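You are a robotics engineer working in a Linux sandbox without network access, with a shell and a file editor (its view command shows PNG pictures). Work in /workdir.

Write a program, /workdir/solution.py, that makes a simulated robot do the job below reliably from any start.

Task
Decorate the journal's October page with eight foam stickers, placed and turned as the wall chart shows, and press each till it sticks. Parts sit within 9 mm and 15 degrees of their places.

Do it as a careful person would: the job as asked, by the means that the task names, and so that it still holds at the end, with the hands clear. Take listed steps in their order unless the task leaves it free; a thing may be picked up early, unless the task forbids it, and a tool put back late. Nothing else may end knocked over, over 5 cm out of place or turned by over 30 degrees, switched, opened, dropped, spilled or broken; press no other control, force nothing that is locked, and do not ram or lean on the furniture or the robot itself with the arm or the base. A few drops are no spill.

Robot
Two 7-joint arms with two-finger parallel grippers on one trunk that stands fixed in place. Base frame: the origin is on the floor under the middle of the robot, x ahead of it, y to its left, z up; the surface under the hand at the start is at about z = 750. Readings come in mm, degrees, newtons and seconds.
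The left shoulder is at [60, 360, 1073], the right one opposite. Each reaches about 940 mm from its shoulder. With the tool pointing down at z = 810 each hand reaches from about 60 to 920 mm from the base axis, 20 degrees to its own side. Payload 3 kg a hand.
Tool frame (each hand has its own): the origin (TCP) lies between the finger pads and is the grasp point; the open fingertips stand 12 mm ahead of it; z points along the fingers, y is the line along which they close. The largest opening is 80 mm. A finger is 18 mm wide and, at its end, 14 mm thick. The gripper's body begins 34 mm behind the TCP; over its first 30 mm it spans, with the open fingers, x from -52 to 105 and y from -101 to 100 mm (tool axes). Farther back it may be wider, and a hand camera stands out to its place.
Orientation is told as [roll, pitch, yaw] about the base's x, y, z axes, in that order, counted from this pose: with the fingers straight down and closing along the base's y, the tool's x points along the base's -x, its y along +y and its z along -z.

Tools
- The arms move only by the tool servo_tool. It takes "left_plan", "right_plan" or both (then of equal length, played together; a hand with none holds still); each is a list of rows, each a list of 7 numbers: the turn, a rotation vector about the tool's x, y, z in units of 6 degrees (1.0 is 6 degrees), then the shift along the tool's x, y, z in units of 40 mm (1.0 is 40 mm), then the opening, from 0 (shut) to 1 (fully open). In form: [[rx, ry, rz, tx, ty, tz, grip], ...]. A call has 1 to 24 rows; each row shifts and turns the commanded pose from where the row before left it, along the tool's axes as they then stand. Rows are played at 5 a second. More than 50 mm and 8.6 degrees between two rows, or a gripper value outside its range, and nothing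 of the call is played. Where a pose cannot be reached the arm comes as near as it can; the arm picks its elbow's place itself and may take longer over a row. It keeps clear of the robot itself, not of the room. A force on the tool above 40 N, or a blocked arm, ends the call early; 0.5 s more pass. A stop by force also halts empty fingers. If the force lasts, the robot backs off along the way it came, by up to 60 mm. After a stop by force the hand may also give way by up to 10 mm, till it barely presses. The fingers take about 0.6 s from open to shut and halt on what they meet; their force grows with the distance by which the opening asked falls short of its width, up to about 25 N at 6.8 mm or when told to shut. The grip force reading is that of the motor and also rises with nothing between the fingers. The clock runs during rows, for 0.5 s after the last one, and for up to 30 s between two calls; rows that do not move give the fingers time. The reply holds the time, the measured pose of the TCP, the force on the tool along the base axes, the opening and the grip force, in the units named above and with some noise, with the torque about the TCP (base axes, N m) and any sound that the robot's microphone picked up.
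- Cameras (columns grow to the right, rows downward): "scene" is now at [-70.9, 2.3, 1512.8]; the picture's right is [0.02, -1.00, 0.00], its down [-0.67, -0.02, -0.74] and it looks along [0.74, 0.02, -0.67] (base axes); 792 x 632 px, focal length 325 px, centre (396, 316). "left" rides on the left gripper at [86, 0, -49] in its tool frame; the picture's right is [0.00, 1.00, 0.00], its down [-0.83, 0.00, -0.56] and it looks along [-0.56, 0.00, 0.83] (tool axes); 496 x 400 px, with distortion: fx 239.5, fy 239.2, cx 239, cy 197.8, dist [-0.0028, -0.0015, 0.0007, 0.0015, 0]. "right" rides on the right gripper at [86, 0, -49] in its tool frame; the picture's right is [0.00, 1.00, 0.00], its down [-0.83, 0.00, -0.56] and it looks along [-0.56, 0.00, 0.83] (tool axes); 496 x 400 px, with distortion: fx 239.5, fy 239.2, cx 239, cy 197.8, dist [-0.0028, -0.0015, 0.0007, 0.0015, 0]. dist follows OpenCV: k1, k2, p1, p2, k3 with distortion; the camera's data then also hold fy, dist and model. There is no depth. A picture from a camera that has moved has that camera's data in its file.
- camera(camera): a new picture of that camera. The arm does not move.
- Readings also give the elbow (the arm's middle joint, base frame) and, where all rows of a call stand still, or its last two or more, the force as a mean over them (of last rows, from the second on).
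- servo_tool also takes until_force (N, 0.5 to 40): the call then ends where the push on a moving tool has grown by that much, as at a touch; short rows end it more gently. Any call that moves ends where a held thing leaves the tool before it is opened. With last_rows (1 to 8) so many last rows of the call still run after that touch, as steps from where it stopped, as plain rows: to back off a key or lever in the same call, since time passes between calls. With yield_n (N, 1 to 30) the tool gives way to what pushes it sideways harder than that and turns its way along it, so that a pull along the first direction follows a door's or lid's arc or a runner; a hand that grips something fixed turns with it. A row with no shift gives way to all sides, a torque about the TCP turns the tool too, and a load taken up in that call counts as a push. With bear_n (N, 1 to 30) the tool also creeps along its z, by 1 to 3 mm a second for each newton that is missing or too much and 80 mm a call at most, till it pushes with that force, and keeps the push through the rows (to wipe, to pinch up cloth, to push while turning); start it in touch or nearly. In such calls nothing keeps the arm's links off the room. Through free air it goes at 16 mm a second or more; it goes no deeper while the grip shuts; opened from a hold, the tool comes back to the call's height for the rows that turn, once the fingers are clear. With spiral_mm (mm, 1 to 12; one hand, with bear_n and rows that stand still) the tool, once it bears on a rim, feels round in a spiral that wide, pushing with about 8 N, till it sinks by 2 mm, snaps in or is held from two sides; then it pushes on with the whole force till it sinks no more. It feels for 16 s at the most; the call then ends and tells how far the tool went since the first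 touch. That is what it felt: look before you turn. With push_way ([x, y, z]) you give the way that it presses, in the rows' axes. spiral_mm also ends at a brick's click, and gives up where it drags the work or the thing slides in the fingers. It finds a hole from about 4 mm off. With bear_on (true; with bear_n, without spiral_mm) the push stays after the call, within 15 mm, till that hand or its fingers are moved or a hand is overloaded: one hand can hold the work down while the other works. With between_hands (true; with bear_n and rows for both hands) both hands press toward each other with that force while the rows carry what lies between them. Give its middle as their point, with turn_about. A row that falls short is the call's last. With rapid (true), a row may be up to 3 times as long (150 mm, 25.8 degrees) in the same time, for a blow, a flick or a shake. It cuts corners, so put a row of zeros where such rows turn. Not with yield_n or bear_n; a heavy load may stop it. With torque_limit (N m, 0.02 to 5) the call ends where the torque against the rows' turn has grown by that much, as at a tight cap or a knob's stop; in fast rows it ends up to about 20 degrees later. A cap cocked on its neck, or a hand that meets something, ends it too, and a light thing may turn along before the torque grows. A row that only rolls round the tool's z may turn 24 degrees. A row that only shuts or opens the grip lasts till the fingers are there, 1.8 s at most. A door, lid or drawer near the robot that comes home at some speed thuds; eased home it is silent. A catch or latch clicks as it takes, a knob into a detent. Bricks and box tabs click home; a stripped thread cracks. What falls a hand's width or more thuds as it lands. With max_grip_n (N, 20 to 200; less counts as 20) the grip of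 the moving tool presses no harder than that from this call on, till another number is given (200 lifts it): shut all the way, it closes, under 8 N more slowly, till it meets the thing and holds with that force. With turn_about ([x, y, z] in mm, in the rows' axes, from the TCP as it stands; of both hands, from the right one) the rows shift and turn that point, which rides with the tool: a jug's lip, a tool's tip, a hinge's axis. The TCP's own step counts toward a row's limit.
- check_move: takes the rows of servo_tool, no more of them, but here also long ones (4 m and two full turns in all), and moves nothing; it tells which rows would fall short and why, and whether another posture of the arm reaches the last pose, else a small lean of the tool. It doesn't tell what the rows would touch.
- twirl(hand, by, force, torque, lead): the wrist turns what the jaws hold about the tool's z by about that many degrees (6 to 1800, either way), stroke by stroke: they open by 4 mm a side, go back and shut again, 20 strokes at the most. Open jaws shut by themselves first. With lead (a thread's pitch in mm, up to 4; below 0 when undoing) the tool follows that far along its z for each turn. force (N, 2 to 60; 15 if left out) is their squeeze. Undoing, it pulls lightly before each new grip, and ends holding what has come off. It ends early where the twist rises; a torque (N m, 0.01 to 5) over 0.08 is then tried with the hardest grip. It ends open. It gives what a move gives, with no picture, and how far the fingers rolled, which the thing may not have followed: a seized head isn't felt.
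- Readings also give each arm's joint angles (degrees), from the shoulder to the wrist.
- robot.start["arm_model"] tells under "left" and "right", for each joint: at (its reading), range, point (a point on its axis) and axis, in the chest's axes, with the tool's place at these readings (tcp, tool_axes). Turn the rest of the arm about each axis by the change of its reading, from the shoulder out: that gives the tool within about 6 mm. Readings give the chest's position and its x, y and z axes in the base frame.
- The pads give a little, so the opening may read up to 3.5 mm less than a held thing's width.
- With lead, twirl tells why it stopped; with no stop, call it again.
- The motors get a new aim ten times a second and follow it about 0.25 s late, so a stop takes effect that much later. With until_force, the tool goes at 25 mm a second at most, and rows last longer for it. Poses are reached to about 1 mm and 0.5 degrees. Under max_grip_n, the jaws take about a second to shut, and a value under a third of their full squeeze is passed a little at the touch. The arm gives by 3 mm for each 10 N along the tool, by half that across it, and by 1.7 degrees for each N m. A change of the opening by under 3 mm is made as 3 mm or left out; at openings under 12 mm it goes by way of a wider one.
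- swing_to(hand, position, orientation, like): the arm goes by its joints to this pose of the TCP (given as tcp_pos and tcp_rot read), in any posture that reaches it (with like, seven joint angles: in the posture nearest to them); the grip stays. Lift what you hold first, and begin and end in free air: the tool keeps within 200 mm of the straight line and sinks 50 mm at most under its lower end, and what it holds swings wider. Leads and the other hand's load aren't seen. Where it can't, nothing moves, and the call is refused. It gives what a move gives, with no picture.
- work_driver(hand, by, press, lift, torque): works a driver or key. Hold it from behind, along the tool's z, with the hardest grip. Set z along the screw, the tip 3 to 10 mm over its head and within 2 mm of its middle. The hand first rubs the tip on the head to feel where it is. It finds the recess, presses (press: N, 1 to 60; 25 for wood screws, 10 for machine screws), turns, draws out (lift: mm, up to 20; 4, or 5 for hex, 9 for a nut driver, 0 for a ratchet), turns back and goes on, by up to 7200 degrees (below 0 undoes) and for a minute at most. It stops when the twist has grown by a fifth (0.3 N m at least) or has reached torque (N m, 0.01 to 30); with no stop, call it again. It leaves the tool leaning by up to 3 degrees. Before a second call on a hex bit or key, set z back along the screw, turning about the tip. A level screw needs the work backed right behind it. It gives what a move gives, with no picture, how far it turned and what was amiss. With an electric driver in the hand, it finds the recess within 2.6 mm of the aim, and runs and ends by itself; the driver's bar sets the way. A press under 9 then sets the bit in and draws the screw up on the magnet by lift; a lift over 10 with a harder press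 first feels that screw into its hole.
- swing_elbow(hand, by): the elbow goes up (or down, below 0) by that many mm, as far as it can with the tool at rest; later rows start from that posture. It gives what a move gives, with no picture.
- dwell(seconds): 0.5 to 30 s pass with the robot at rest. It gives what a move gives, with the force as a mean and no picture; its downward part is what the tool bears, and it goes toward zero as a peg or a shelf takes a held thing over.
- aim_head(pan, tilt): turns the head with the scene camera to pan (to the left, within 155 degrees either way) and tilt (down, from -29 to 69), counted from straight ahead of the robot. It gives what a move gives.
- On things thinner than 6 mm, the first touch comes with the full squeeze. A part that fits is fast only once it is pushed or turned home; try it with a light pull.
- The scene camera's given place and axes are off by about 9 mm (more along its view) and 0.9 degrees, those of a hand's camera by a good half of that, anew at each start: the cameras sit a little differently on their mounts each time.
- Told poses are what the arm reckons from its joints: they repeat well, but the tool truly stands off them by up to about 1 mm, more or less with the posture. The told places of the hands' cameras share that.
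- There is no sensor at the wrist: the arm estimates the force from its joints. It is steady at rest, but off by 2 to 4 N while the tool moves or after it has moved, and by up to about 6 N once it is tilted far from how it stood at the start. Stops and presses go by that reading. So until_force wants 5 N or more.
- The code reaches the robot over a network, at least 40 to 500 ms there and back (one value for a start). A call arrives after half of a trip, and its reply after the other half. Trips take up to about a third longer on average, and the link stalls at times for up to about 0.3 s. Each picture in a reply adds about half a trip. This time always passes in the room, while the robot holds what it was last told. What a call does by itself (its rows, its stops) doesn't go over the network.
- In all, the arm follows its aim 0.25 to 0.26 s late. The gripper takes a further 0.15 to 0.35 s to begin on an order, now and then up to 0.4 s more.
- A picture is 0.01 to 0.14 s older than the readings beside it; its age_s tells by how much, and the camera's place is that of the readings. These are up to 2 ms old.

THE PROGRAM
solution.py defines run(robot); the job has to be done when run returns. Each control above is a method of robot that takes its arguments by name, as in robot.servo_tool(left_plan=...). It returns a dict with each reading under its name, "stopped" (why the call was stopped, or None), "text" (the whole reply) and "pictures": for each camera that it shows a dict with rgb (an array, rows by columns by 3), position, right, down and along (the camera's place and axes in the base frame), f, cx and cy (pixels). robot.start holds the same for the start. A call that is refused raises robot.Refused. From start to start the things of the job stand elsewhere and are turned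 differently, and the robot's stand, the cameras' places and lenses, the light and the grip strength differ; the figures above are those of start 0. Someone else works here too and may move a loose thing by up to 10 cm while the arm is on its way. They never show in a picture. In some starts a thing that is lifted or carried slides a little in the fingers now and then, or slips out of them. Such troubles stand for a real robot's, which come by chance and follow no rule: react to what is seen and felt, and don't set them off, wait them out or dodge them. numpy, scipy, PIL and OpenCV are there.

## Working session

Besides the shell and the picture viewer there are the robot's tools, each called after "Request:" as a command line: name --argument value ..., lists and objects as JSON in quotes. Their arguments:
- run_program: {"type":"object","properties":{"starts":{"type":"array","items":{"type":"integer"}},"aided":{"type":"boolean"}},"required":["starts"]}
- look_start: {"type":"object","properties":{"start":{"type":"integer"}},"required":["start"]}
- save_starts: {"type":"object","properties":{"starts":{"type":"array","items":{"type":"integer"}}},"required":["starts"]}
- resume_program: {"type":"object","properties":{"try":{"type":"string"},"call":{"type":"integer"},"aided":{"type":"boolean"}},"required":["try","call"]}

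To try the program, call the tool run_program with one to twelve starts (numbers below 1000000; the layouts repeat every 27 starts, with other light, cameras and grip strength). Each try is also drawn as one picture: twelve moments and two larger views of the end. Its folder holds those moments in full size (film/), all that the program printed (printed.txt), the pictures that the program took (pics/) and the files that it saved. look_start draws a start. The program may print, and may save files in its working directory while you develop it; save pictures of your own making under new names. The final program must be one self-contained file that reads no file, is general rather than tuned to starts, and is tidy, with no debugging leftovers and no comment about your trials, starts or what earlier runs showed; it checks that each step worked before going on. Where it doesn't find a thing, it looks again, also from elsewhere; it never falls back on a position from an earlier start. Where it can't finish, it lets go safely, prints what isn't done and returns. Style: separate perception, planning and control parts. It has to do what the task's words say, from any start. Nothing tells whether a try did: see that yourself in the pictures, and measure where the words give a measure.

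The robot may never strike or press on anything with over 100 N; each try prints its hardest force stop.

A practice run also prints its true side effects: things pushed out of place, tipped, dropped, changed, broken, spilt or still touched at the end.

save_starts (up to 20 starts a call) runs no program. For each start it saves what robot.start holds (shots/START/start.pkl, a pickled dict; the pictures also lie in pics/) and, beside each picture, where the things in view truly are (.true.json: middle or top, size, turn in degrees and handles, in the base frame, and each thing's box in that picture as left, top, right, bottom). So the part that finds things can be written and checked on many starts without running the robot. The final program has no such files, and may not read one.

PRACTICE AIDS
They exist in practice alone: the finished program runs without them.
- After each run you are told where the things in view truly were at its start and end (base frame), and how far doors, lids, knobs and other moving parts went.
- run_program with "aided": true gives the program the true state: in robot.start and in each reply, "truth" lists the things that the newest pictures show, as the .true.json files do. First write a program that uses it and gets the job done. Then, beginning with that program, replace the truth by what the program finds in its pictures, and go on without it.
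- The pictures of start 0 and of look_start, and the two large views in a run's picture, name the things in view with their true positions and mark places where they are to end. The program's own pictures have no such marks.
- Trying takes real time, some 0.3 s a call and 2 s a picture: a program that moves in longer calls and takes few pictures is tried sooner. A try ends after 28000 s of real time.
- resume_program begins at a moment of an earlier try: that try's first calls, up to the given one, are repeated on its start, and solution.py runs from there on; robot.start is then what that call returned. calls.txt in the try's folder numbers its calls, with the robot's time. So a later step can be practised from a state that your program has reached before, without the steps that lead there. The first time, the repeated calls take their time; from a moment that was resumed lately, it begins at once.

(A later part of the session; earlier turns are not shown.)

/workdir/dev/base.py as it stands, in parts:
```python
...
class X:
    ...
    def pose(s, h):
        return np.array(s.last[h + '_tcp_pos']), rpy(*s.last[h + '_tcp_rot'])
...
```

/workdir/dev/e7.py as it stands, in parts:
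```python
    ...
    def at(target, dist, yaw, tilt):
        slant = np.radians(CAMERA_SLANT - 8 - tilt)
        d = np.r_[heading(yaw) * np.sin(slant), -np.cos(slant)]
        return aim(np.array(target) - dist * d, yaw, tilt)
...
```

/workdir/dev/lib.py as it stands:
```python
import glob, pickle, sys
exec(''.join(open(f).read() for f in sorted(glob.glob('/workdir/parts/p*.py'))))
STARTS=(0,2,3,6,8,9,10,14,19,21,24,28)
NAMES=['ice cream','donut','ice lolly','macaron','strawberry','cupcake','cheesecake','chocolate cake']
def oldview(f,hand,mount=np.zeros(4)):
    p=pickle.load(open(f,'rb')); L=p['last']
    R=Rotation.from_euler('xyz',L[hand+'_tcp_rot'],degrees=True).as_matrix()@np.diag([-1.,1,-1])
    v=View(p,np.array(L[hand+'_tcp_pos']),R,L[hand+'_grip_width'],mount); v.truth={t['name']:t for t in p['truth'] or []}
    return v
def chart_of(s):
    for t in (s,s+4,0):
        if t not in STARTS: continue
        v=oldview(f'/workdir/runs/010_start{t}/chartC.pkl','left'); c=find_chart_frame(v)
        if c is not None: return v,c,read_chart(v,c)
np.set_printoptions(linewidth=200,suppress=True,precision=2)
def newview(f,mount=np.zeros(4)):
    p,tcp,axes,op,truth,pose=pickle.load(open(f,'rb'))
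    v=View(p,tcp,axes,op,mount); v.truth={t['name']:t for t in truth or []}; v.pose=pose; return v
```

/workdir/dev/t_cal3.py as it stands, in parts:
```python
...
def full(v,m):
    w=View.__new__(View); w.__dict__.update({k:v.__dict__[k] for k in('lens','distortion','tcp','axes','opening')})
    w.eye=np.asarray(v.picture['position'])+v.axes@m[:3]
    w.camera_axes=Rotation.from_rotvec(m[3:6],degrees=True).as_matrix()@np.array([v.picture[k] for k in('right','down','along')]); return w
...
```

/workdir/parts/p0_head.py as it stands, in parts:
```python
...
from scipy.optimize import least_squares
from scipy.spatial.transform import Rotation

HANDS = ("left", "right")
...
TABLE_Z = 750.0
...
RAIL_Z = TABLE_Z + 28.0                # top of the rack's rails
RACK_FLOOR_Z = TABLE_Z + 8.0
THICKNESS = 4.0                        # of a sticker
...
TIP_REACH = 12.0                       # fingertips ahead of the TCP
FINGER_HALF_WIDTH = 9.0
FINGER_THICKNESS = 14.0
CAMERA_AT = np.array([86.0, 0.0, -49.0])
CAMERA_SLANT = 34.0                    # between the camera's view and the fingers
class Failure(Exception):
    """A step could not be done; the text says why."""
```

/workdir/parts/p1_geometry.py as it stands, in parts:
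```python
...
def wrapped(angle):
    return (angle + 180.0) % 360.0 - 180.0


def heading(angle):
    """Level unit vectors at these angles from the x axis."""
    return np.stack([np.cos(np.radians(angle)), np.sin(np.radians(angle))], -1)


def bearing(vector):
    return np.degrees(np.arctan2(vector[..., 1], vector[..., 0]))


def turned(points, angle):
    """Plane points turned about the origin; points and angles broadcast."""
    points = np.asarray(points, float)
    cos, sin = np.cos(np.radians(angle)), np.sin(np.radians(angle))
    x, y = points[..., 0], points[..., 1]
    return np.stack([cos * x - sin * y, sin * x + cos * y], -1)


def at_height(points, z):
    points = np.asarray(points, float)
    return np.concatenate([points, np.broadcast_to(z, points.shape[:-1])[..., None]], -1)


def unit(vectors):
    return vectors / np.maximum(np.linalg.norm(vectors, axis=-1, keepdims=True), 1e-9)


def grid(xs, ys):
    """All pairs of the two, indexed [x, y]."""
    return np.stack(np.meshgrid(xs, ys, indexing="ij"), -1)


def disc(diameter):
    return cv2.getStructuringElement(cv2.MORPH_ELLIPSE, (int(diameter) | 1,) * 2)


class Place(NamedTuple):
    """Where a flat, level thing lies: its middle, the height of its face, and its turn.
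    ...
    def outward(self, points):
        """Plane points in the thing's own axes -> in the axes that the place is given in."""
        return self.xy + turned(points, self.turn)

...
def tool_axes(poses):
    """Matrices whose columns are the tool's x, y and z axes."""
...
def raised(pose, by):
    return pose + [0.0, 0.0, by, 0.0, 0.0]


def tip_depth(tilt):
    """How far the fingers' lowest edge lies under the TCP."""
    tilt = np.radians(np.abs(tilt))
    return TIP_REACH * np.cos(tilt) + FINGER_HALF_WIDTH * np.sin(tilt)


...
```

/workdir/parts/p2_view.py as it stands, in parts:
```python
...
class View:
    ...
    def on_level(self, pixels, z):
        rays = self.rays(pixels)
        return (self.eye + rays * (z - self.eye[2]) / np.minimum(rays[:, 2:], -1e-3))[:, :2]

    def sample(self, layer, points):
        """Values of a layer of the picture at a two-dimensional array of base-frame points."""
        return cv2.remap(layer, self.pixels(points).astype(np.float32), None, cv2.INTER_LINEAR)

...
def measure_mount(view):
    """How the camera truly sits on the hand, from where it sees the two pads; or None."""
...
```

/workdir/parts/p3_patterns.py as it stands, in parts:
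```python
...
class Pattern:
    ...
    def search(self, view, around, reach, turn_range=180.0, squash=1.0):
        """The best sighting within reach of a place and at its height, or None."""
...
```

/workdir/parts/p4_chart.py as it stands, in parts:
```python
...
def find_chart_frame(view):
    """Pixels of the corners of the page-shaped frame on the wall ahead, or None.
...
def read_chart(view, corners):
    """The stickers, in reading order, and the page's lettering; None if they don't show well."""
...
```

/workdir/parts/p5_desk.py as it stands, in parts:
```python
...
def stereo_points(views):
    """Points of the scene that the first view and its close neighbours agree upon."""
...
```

View /workdir/view/a.png

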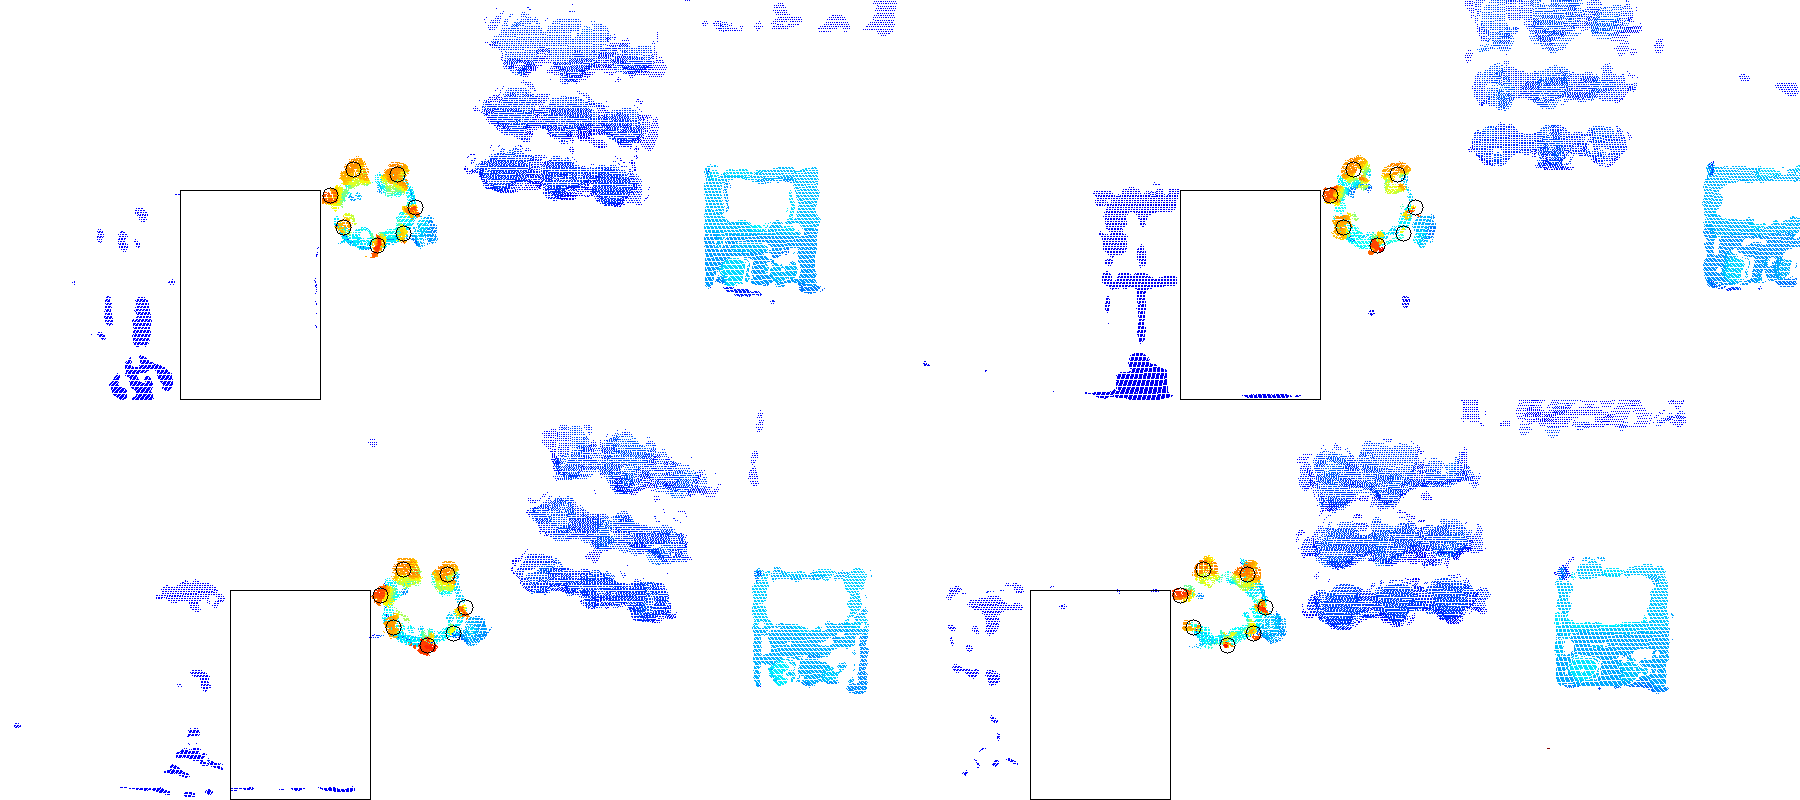

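```bash
cd /workdir; cat >> parts/p5_desk.py <<'E'


class Obstacles:
    """What stands on the desk, as a field of distances to it."""

    CELL = 4.0
    CORNER = np.array([280.0, -640.0, TABLE_Z])
    SHAPE = (200, 330, 66)

    def __init__(self, points):
        points = points[points[:, 2] > TABLE_Z + 23]
        if len(points):
            points = points[cKDTree(points).query_ball_point(points, 10, return_length=True) >= 25]
        cells = np.round((points - self.CORNER) / self.CELL).astype(int)[:, :2]
        inside = np.all((cells >= 0) & (cells < self.SHAPE[:2]), 1)
        heights = np.full(self.SHAPE[:2], TABLE_Z, np.float32)
        np.maximum.at(heights, tuple(cells[inside].T), points[inside, 2])
        heights = cv2.morphologyEx(heights, cv2.MORPH_CLOSE, disc(9))
        # A bunch of thin tall things counts as one block: some of them may not have shown.
        tall = heights > TABLE_Z + 75
        bunches, count = ndimage.label(cv2.dilate(np.uint8(tall), disc(9)))
        for bunch in ((bunches == label) & tall for label in range(1, count + 1)):
            hull = cv2.convexHull(np.int32(np.argwhere(bunch)[:, ::-1]))
            cv2.fillConvexPoly(heights, hull, float(heights[bunch].max()))
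        self.heights = heights
        levels = TABLE_Z + self.CELL * np.arange(self.SHAPE[2])
        free = levels > heights[..., None]
        self.field = np.float32(ndimage.distance_transform_edt(free) - 0.5) * self.CELL

    def gap(self, points):
        cells = np.moveaxis((points - self.CORNER) / self.CELL, -1, 0)
        return ndimage.map_coordinates(self.field, cells, order=1, mode="nearest")


def green_patches(view):
    """Middles of rack-sized green areas on the desk, the largest first."""
    cell = 4.0
    ahead = view.on_level([view.lens[:2, 2]], RACK_FLOOR_Z)[0]
    plane = ahead + grid(np.arange(-300, 300, cell), np.arange(-400, 400, cell))
    points = at_height(plane, RACK_FLOOR_Z)
    seen = view.sample(view.free, points) > 0.99
    redness = view.sample(view.colour, points)[..., 0]
    green = np.uint8(seen & (redness < np.median(redness[seen]) - 0.3))
    labels, count = ndimage.label(cv2.morphologyEx(green, cv2.MORPH_CLOSE, disc(11)))
    patches = sorted((plane[labels == label] for label in range(1, count + 1)), key=len)[::-1]
    return [(patch.min(0) + patch.max(0)) / 2 for patch in patches if len(patch) * cell ** 2 > 5000]
E
sed -i 's/^from scipy.spatial.transform import Rotation/from scipy.spatial import cKDTree\nfrom scipy.spatial.transform import Rotation/' parts/p0_head.py
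cat > parts/p6_planning.py <<'E'


# ---------------------------------------------------------------------------------------------
# Planning: what the arms can reach and where they fit
# ---------------------------------------------------------------------------------------------

SHOULDER = {"left": np.array([60.0, 360.0, 1073.0]), "right": np.array([60.0, -360.0, 1073.0])}
PARKED = {"left": np.array([430.0, 520.0, 1020.0, 0.0, 0.0]),
          "right": np.array([430.0, -520.0, 1020.0, 0.0, 0.0])}
MIDDLE_TWIST = {"left": -45.0, "right": 45.0}   # of the last joint's range, from the arm's plane
MOST_TWIST = 152.0
UPPER_ARM, FOREARM, FOREARM_KINK = 326.6, 392.8, 12.1
WRIST_HEIGHT, WRIST_OFFSET = 207.0, 88.0
MOST_STRETCH = 712.0                            # from shoulder to wrist
TILTS = (0.0, 8.0, -8.0, 14.0, -14.0, 20.0, -20.0, 25.0, -25.0)
CARRY_Z = RAIL_Z + 55.0


def box_surface(low, high):
    spans = [np.linspace(a, b, int(np.ceil((b - a) / 16.0)) + 1) for a, b in zip(low, high)]
    points = np.array(list(product(*spans)))
    return points[np.any((points == low) | (points == high), 1)]


# The hand's surface in tool axes: body, side box, camera and its stalk, flange, button housing.
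HAND_POINTS = np.concatenate([
    box_surface((-23, -102, -108), (23, 102, -34)),
    box_surface((-52, -16, -80), (-28, 16, -45)),
    box_surface((74, -22, -84), (106, 22, -52)),
    box_surface((28, -5, -92), (76, 5, -78)),
    *(at_height(45.0 * heading(np.arange(0.0, 360.0, 20.0)), z) for z in (-105, -125, -145, -165)),
    box_surface((-36, -90, -160), (36, -45, -110)),
])
FINGER_POINTS = box_surface((-22, -54, -34), (22, 54, TIP_REACH + 3))   # with what they may hold


def subdivided(waypoints, most_mm, most_degrees):
    """Poses along straight legs between waypoints, the first left out."""
    poses = []
    for start, end in zip(waypoints, waypoints[1:]):
        count = max(np.linalg.norm((end - start)[:3]) / most_mm,
                    np.linalg.norm((end - start)[3:]) / most_degrees, 1)
        poses.extend(np.linspace(start, end, int(np.ceil(count)) + 1)[1:])
    return np.array(poses)


def twist_of(hand, poses):
    return poses[..., 3] - bearing(poses[..., :2] - SHOULDER[hand][:2]) - MIDDLE_TWIST[hand]


def within_twist(hand, poses):
    """The same poses, with whole turns added to their yaw as the last joint needs them."""
    twist = twist_of(hand, poses)
    return poses + (wrapped(twist) - twist)[..., None] * [0, 0, 0, 1, 0]


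def posture(hand, poses):
    """With the elbow up: the wrist's place, the forearm's direction, and the wrist's bend."""
    pointing = tool_axes(poses)[..., 2]
    above = poses[:, :3] - WRIST_HEIGHT * pointing
    forearm = level = unit((above - SHOULDER[hand]) * [1, 1, 0])
    for _ in range(3):
        ahead = forearm + 0.5 * level
        ahead = unit(ahead - np.sum(ahead * pointing, 1, keepdims=True) * pointing)
        wrist = above - WRIST_OFFSET * ahead
        span = wrist - SHOULDER[hand]
        stretch = np.linalg.norm(span, axis=1)
        cosine = (FOREARM ** 2 + stretch ** 2 - UPPER_ARM ** 2) / (2 * FOREARM * stretch)
        dip = (np.arccos(np.clip(cosine, -1, 1)) - np.arcsin(span[:, 2] / stretch)
               + np.radians(FOREARM_KINK))
        level = unit(span * [1, 1, 0])
        forearm = level * np.cos(dip)[:, None] - np.outer(np.sin(dip), [0, 0, 1])
    return wrist, forearm, np.degrees(np.arcsin(np.sum(forearm * ahead, 1)))


def reach_costs(hand, poses):
    """0 for poses that are comfortably reached, infinite for those that aren't reached."""
    wrist, _, bend = posture(hand, poses)
    stretch = np.linalg.norm(wrist - SHOULDER[hand], axis=1)
    twist = np.abs(twist_of(hand, poses))
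    cost = (np.maximum(stretch - MOST_STRETCH + 22, 0) / 15) ** 2 + (np.maximum(15 - bend, 0) / 15) ** 2
    cost += (np.maximum(twist - MOST_TWIST + 15, 0) / 15) ** 2
    reached = (stretch < MOST_STRETCH) & (stretch > 300) & (bend > -12) & (twist < MOST_TWIST)
    return np.where(reached, cost, np.inf)


def clearances(hand, poses, obstacles, points=HAND_POINTS):
    """Least distance of hand, wrist and forearm from what stands on the desk."""
    axes = tool_axes(poses)
    surface = poses[:, None, :3] + points @ axes.transpose(0, 2, 1)
    wrist, forearm, _ = posture(hand, poses)
    balls = [(poses[:, :3] - WRIST_HEIGHT * axes[..., 2], 52), (wrist, 62),
             (wrist - 90 * forearm, 70), (wrist - 180 * forearm, 75)]
    return np.min([obstacles.gap(surface).min(1)]
                  + [obstacles.gap(middle) - radius for middle, radius in balls], 0)


def pose_costs(hand, poses, obstacles, points=HAND_POINTS):
    cost = reach_costs(hand, poses)
    reached = np.isfinite(cost)
    gap = clearances(hand, poses[reached], obstacles, points)
    cost[reached] += np.where(gap > 2, (np.maximum(18 - gap, 0) / 8) ** 2, np.inf)
    return cost


def plan_route(hand, start, goal, obstacles):
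    """Waypoints from one pose to another: up, then around what is tall or else over it, down."""
    points = np.r_[HAND_POINTS, FINGER_POINTS]
    shifts = np.r_[[[0.0, 0.0]], *(r * heading(np.arange(0.0, 360.0, 45.0)) for r in (60, 130, 210))]
    shifts = np.pad(shifts, ((0, 0), (0, 3)))
    over_all = obstacles.heights.max() + 45.0
    for floor in (CARRY_Z, over_all):
        first, last = (raised(pose, max(floor - pose[2], 0.0)) for pose in (start, goal))
        needed = min(25.0, *clearances(hand, np.array([first, last]), obstacles, points) - 1.5)

        def passable(one, other):
            poses = subdivided([one, other], 15.0, 6.0)
            return (np.isfinite(reach_costs(hand, poses)[:-1]).all()
                    and clearances(hand, poses, obstacles, points).min() >= needed)

        if passable(first, last):
            return [first, last, goal]
        exits = [pose for pose in first + shifts if passable(first, pose)]
        entries = [pose for pose in last + shifts if passable(pose, last)]
        routes = [[first, one, other, last, goal] for one, other in product(exits, entries)]
        routes.sort(key=lambda route: np.linalg.norm(np.diff(route, axis=0)[:, :3], axis=1).sum())
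        for route in routes:
            if passable(route[1], route[2]):
                return route
    raise Failure(f"the {hand} arm has no free way")


def aimed_poses(target, distance, yaws, tilts):
    """Poses whose camera has the target at this distance, in the part that no finger hides."""
    poses = np.pad(grid(yaws, tilts).reshape(-1, 2), ((0, 0), (3, 0)))
    slant = np.radians(CAMERA_SLANT - 9.0 - poses[:, 4])
    sight = np.c_[heading(poses[:, 3]) * np.sin(slant)[:, None], -np.cos(slant)]
    poses[:, :3] = target - distance * sight - tool_axes(poses) @ CAMERA_AT
    return poses


def plan_view(hand, target, distance, obstacles, like, steadiness=0.3):
    """Cost and pose of a steep view of a point, turned not far from a given pose."""
    yaws = like[3] + np.arange(-180.0, 180.0, 15.0)
    tilts = np.r_[like[4], np.arange(-15.0, 31.0, 10.0)]
    farther = np.array([1.0, 1.2, 1.45])
    poses = np.concatenate([aimed_poses(target, distance * by, yaws, tilts) for by in farther])
    poses = within_twist(hand, poses)
    cost = pose_costs(hand, poses, obstacles, np.r_[HAND_POINTS, FINGER_POINTS])
    cost += np.repeat(4.0 * (farther - 1), len(poses) // len(farther))
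    cost += ((CAMERA_SLANT - 9.0 - poses[:, 4]) / 30) ** 2
    cost += steadiness * np.abs(poses[:, 3:] - like[3:]) @ [1 / 60, 1 / 20]
    cost[poses[:, 2] < target[2] + 60] = np.inf
    return cost.min(), poses[cost.argmin()]


# ---------------------------------------------------------------------------------------------
# Planning: how the fingers meet a sticker
# ---------------------------------------------------------------------------------------------

FINGER_PLAY = 2.5    # between a finger that comes down and the sticker beside it
SQUASH = 7.0         # by which the opening asked falls short of a gripped sticker's width

# A contact: the TCP's place and the hand's yaw in the sticker's axes, the hand's tilt, the
# opening it comes down with, the sticker's width between the pads, and the side it pushes to.
CONTACT = np.dtype([(name, float) for name in
                    ("x", "y", "yaw", "tilt", "opening", "width", "side", "cost")])


def tip_span(tilt, height):
    """From where to where a finger reaches ahead of the TCP, up to a height over its lowest edge."""
    angle = np.radians(np.maximum(np.abs(tilt), 1e-3))
    edge = FINGER_HALF_WIDTH * np.cos(angle) - TIP_REACH * np.sin(angle)
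    near = edge - np.minimum(height / np.tan(angle), 2 * FINGER_HALF_WIDTH * np.cos(angle))
    far = edge + height * np.tan(angle)
    return np.where(tilt >= 0, [near, far], [-far, -near])


def tilt_cost(tilt):
    return (tilt / (22.0 if tilt > 0 else 16.0)) ** 2


def flanks(outline, yaw):
    """Functions for how far a sticker reaches to the left and to the right of a hand's heading."""
    ahead, left = turned(outline, -yaw).T
    order = np.roll(np.arange(len(ahead)), -ahead.argmin())
    split = ahead[order].argmax()
    chains = sorted((order[:split + 1], order[:split - 1:-1]), key=lambda chain: -left[chain].mean())
    return [lambda at, chain=chain, sign=sign: np.interp(at, ahead[chain], sign * left[chain])
            for chain, sign in zip(chains, (1, -1))]


def grip_contacts(sticker):
    """Edge grips all round a sticker; the cheaper, the less it can turn or be squeezed out."""
    contacts, middles = [], np.arange(-6.0, 6.1, 1.5)[:, None]
    for yaw in np.arange(0.0, 360.0, 6.0):
        left, right = flanks(sticker.outline, yaw)
        for tilt in TILTS:
            pad = np.linspace(*tip_span(tilt, 2.5), 13)
            tcp = middles - pad.mean()
            stations, bearing_at, slopes, reaches, lengths = tcp + pad, [], [], [], []
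            for flank in (left, right):
                reach = flank(stations)
                dent = np.maximum(reach - reach.max(1, keepdims=True) + 2.0, 0)
                share = dent / dent.sum(1, keepdims=True)
                bearing_at.append(np.sum(share * stations, 1))
                slopes.append(np.sum(share * (flank(stations + 1) - flank(stations - 1)) / 2, 1))
                reaches.append(reach.max(1))
                lengths.append(dent.mean(1) / 2.0 * np.ptp(pad))
            width = reaches[0] + reaches[1]
            skew = (bearing_at[0] - bearing_at[1]) / width
            slide = np.maximum(np.abs(slopes[0] + skew), np.abs(slopes[1] - skew))
            cost = ((slide / 0.2) ** 2 + (np.mean(bearing_at, 0) / 7) ** 2
                    + 1.0 - np.max(lengths, 0) / 24 - np.min(lengths, 0) / 36)
            best = cost.argmin()
            aside = (reaches[0][best] - reaches[1][best]) / 2
            swept = tcp[best] + np.linspace(*tip_span(tilt, 4.5) + [-1.5, 1.5], 13)
            half = max(left(swept).max() - aside, right(swept).max() + aside)
            contacts.append((*turned([tcp[best, 0], aside], yaw), yaw, tilt, 2 * (half + FINGER_PLAY),
                             width[best], 0.0, cost[best] + tilt_cost(tilt)))
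    return np.rec.array(contacts, CONTACT)


def press_contacts():
    """Ways to set the shut fingertips on a sticker's middle."""
    return np.rec.array(
        [(*turned([-tip_span(tilt, 0.5).mean(), 0.0], yaw), yaw, tilt, 0.0, 0.0, 0.0, tilt_cost(tilt))
         for yaw, tilt in product(np.arange(0.0, 360.0, 10.0), TILTS)], CONTACT)


def nudge_contacts(sticker):
    """Ways to set the shut fingers beside a sticker, so as to push it with a finger's back."""
    contacts = []
    for yaw in np.arange(0.0, 360.0, 15.0):
        for (side, flank), tilt in product(zip((-1, 1), flanks(sticker.outline, yaw)), TILTS):
            tcp = -tip_span(tilt, 2.0).mean()
            reach = flank(tcp + np.linspace(*tip_span(tilt, 4.5), 9))
            aside = -side * (reach.max() + FINGER_PLAY + FINGER_THICKNESS)
            contacts.append((*turned([tcp, aside], yaw), yaw, tilt, 0.0, 0.0, side,
                             tilt_cost(tilt) + (np.ptp(reach) / 5) ** 2))
    return np.rec.array(contacts, CONTACT)


def contact_poses(hand, contacts, place):
    """Poses of these contacts, with the fingertips level with the sticker's underside."""
    xy = place.outward(np.stack([contacts.x, contacts.y], -1))
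    z = place.z - THICKNESS + tip_depth(contacts.tilt)
    poses = np.stack([xy[..., 0], xy[..., 1], z, place.turn + contacts.yaw, contacts.tilt], -1)
    return within_twist(hand, poses)


def finger_costs(contacts, poses, place, clutter):
    """Cost of setting the fingertips down close to, or on, the tops of low things."""
    near = (np.linalg.norm(clutter[:, :2] - place.xy, axis=1) < 75) & (clutter[:, 2] > place.z - 2)
    if not near.any():
        return np.zeros(len(poses))
    ahead, left = np.moveaxis(turned(clutter[near, :2] - poses[:, None, :2], -poses[:, 3:4]), -1, 0)
    back, front = tip_span(contacts.tilt, 7.0)[..., None]
    inner = contacts.opening[:, None] / 2
    along = np.maximum(back - ahead, ahead - front)
    across = np.maximum(inner - np.abs(left), np.abs(left) - inner - FINGER_THICKNESS)
    gap = np.maximum(along, across).min(1)
    return np.where(gap > 0.5, (np.maximum(4.5 - gap, 0) / 2) ** 2, 40.0 - 5.0 * gap)


def contact_costs(hand, contacts, place, obstacles, clutter):
    poses = contact_poses(hand, contacts, place)
    return pose_costs(hand, poses, obstacles) + finger_costs(contacts, poses, place, clutter)


class Choice(NamedTuple):
    cost: float
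    hand: str
    contact: np.record


def cheapest(costs, contacts):
    """The best of the contacts, given their costs for each hand."""
    return min((Choice(cost.min(), hand, contacts[cost.argmin()]) for hand, cost in costs.items()),
               key=lambda choice: choice.cost)


RELAY_COST = 2.5


def plan_transfer(grips, penalties, source, goal, rests, obstacles, clutter):
    """The grip for a sticker's next move, and the place that the move ends at.

    Where no grip suits both ends, the sticker is first laid on one of the resting places.
    """
    def end_costs(place):
        return {hand: grips.cost + penalties[hand]
                + contact_costs(hand, grips, place, obstacles, clutter) for hand in HANDS}

    def leg(known, other_end, keep):
        choices = []
        for hand in HANDS:
            some = np.argsort(known[hand])[:keep]
            cost = known[hand][some] + contact_costs(hand, grips[some], other_end, obstacles, clutter)
            choices.append(cheapest({hand: cost}, grips[some]))
        return min(choices, key=lambda choice: choice.cost)

    at_source, at_goal = end_costs(source), end_costs(goal)
    direct = leg(at_source, goal, len(grips))
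    total, best = direct.cost, (direct, goal)
    least = RELAY_COST + sum(min(map(np.min, end.values())) for end in (at_source, at_goal))
    for rest in rests:
        if total <= least + 0.3:
            break
        first = leg(at_source, rest, 30)
        cost = RELAY_COST + first.cost + leg(at_goal, rest, 30).cost
        if cost < total:
            total, best = cost, (first, rest)
    if not np.isfinite(total):
        raise Failure("no grip on it is within reach and clear of other things")
    return best
E
cat > dev/t_desk.py <<'E'
exec(open('/workdir/dev/lib.py').read())
import time
for s in (0,2,3,19,21):
    d=f'runs/011_start{s}/'; pts=[]
    v=newview(d+'chart.pkl'); st,page=read_chart(v,find_chart_frame(v))
    for H in 'LR':
        m=measure_mount(newview(d+f'wall{H}.pkl')); vs=[newview(d+f'scan{H}{i}.pkl',m) for i in range(5)]
        pts.append(stereo_points(vs)); G=green_patches(vs[0])
        for g in G:
            r=[k.pattern.search(vs[0],Place(*g,782,0),100) for k in st]
            print(s,H,g,[round(x.score,2) for x in r if x])
        r=page.search(vs[0],Place(620,200,757,0),220,45); print('   page',r and (round(r.score,2),np.round(r.place,1)))
    t0=time.time(); O=Obstacles(np.concatenate(pts)); print('obst %.1fs'%(time.time()-t0),O.heights.max())
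    np.save(f'view/pts{s}.npy',np.concatenate(pts).astype(np.float32))
E
python dev/t_desk.py
```

```text
0 L [776.04 -83.83] [0.86, 0.85, 0.89, 0.75, 0.89, 0.8, 0.84]
   page (0.88, array([598.5, 229.8, 757. ,   0.1]))
0 R [782.8  -85.18] [0.94, 0.97, 0.96, 0.91, 0.89, 0.96, 0.96, 0.96]
0 R [ 960.8  -309.18] []
   page None
obst 0.4s 903.9062
2 L [ 763.69 -147.99] [0.88, 0.89, 0.78, 0.85, 0.88]
   page (0.9, array([599.8, 130.5, 757. ,   0.3]))
2 R [ 765.15 -174.56] [0.92, 0.94, 0.95, 0.89, 0.87, 0.95, 0.93, 0.84]
2 R [ 857.15 -418.56] []
   page (0.92, array([603.9, 129.6, 757. ,  -0.8]))
obst 0.4s 899.5593
3 L [ 848.34 -130.33] [0.87, 0.82, 0.88]
   page (0.89, array([602.5, 126.8, 757. ,  -0.3]))
3 R [ 842.36 -229.03] [0.87, 0.8, 0.84, 0.84, 0.78]
3 R [ 892.36 -447.03] []
   page (0.87, array([607.7, 129. , 757. ,   0.4]))
obst 0.4s 900.55255
19 L [ 768.45 -127.64] [0.88, 0.75, 0.82, 0.86, 0.91, 0.89, 0.85]
   page (0.9, array([603.7, 177.9, 757. ,  -0. ]))
19 R [ 765.51 -127.05] [0.92, 0.93, 0.94, 0.88, 0.82, 0.94, 0.93, 0.9]
19 R [ 887.51 -397.05] []
   page (0.9, array([605.9, 178.6, 757. ,  -0.1]))
obst 0.4s 903.4812
21 L [761.85 -14.66] [0.92, 0.92, 0.91, 0.84, 0.89, 0.92, 0.87, 0.82]
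   page (0.9, array([606. , 280.2, 757. ,   0.1]))
21 R [ 970.48 -197.37] []
21 R [760.48 -13.37] [0.91, 0.91, 0.91, 0.85, 0.89, 0.92, 0.87, 0.87]
   page None
obst 0.4s 902.4106
```

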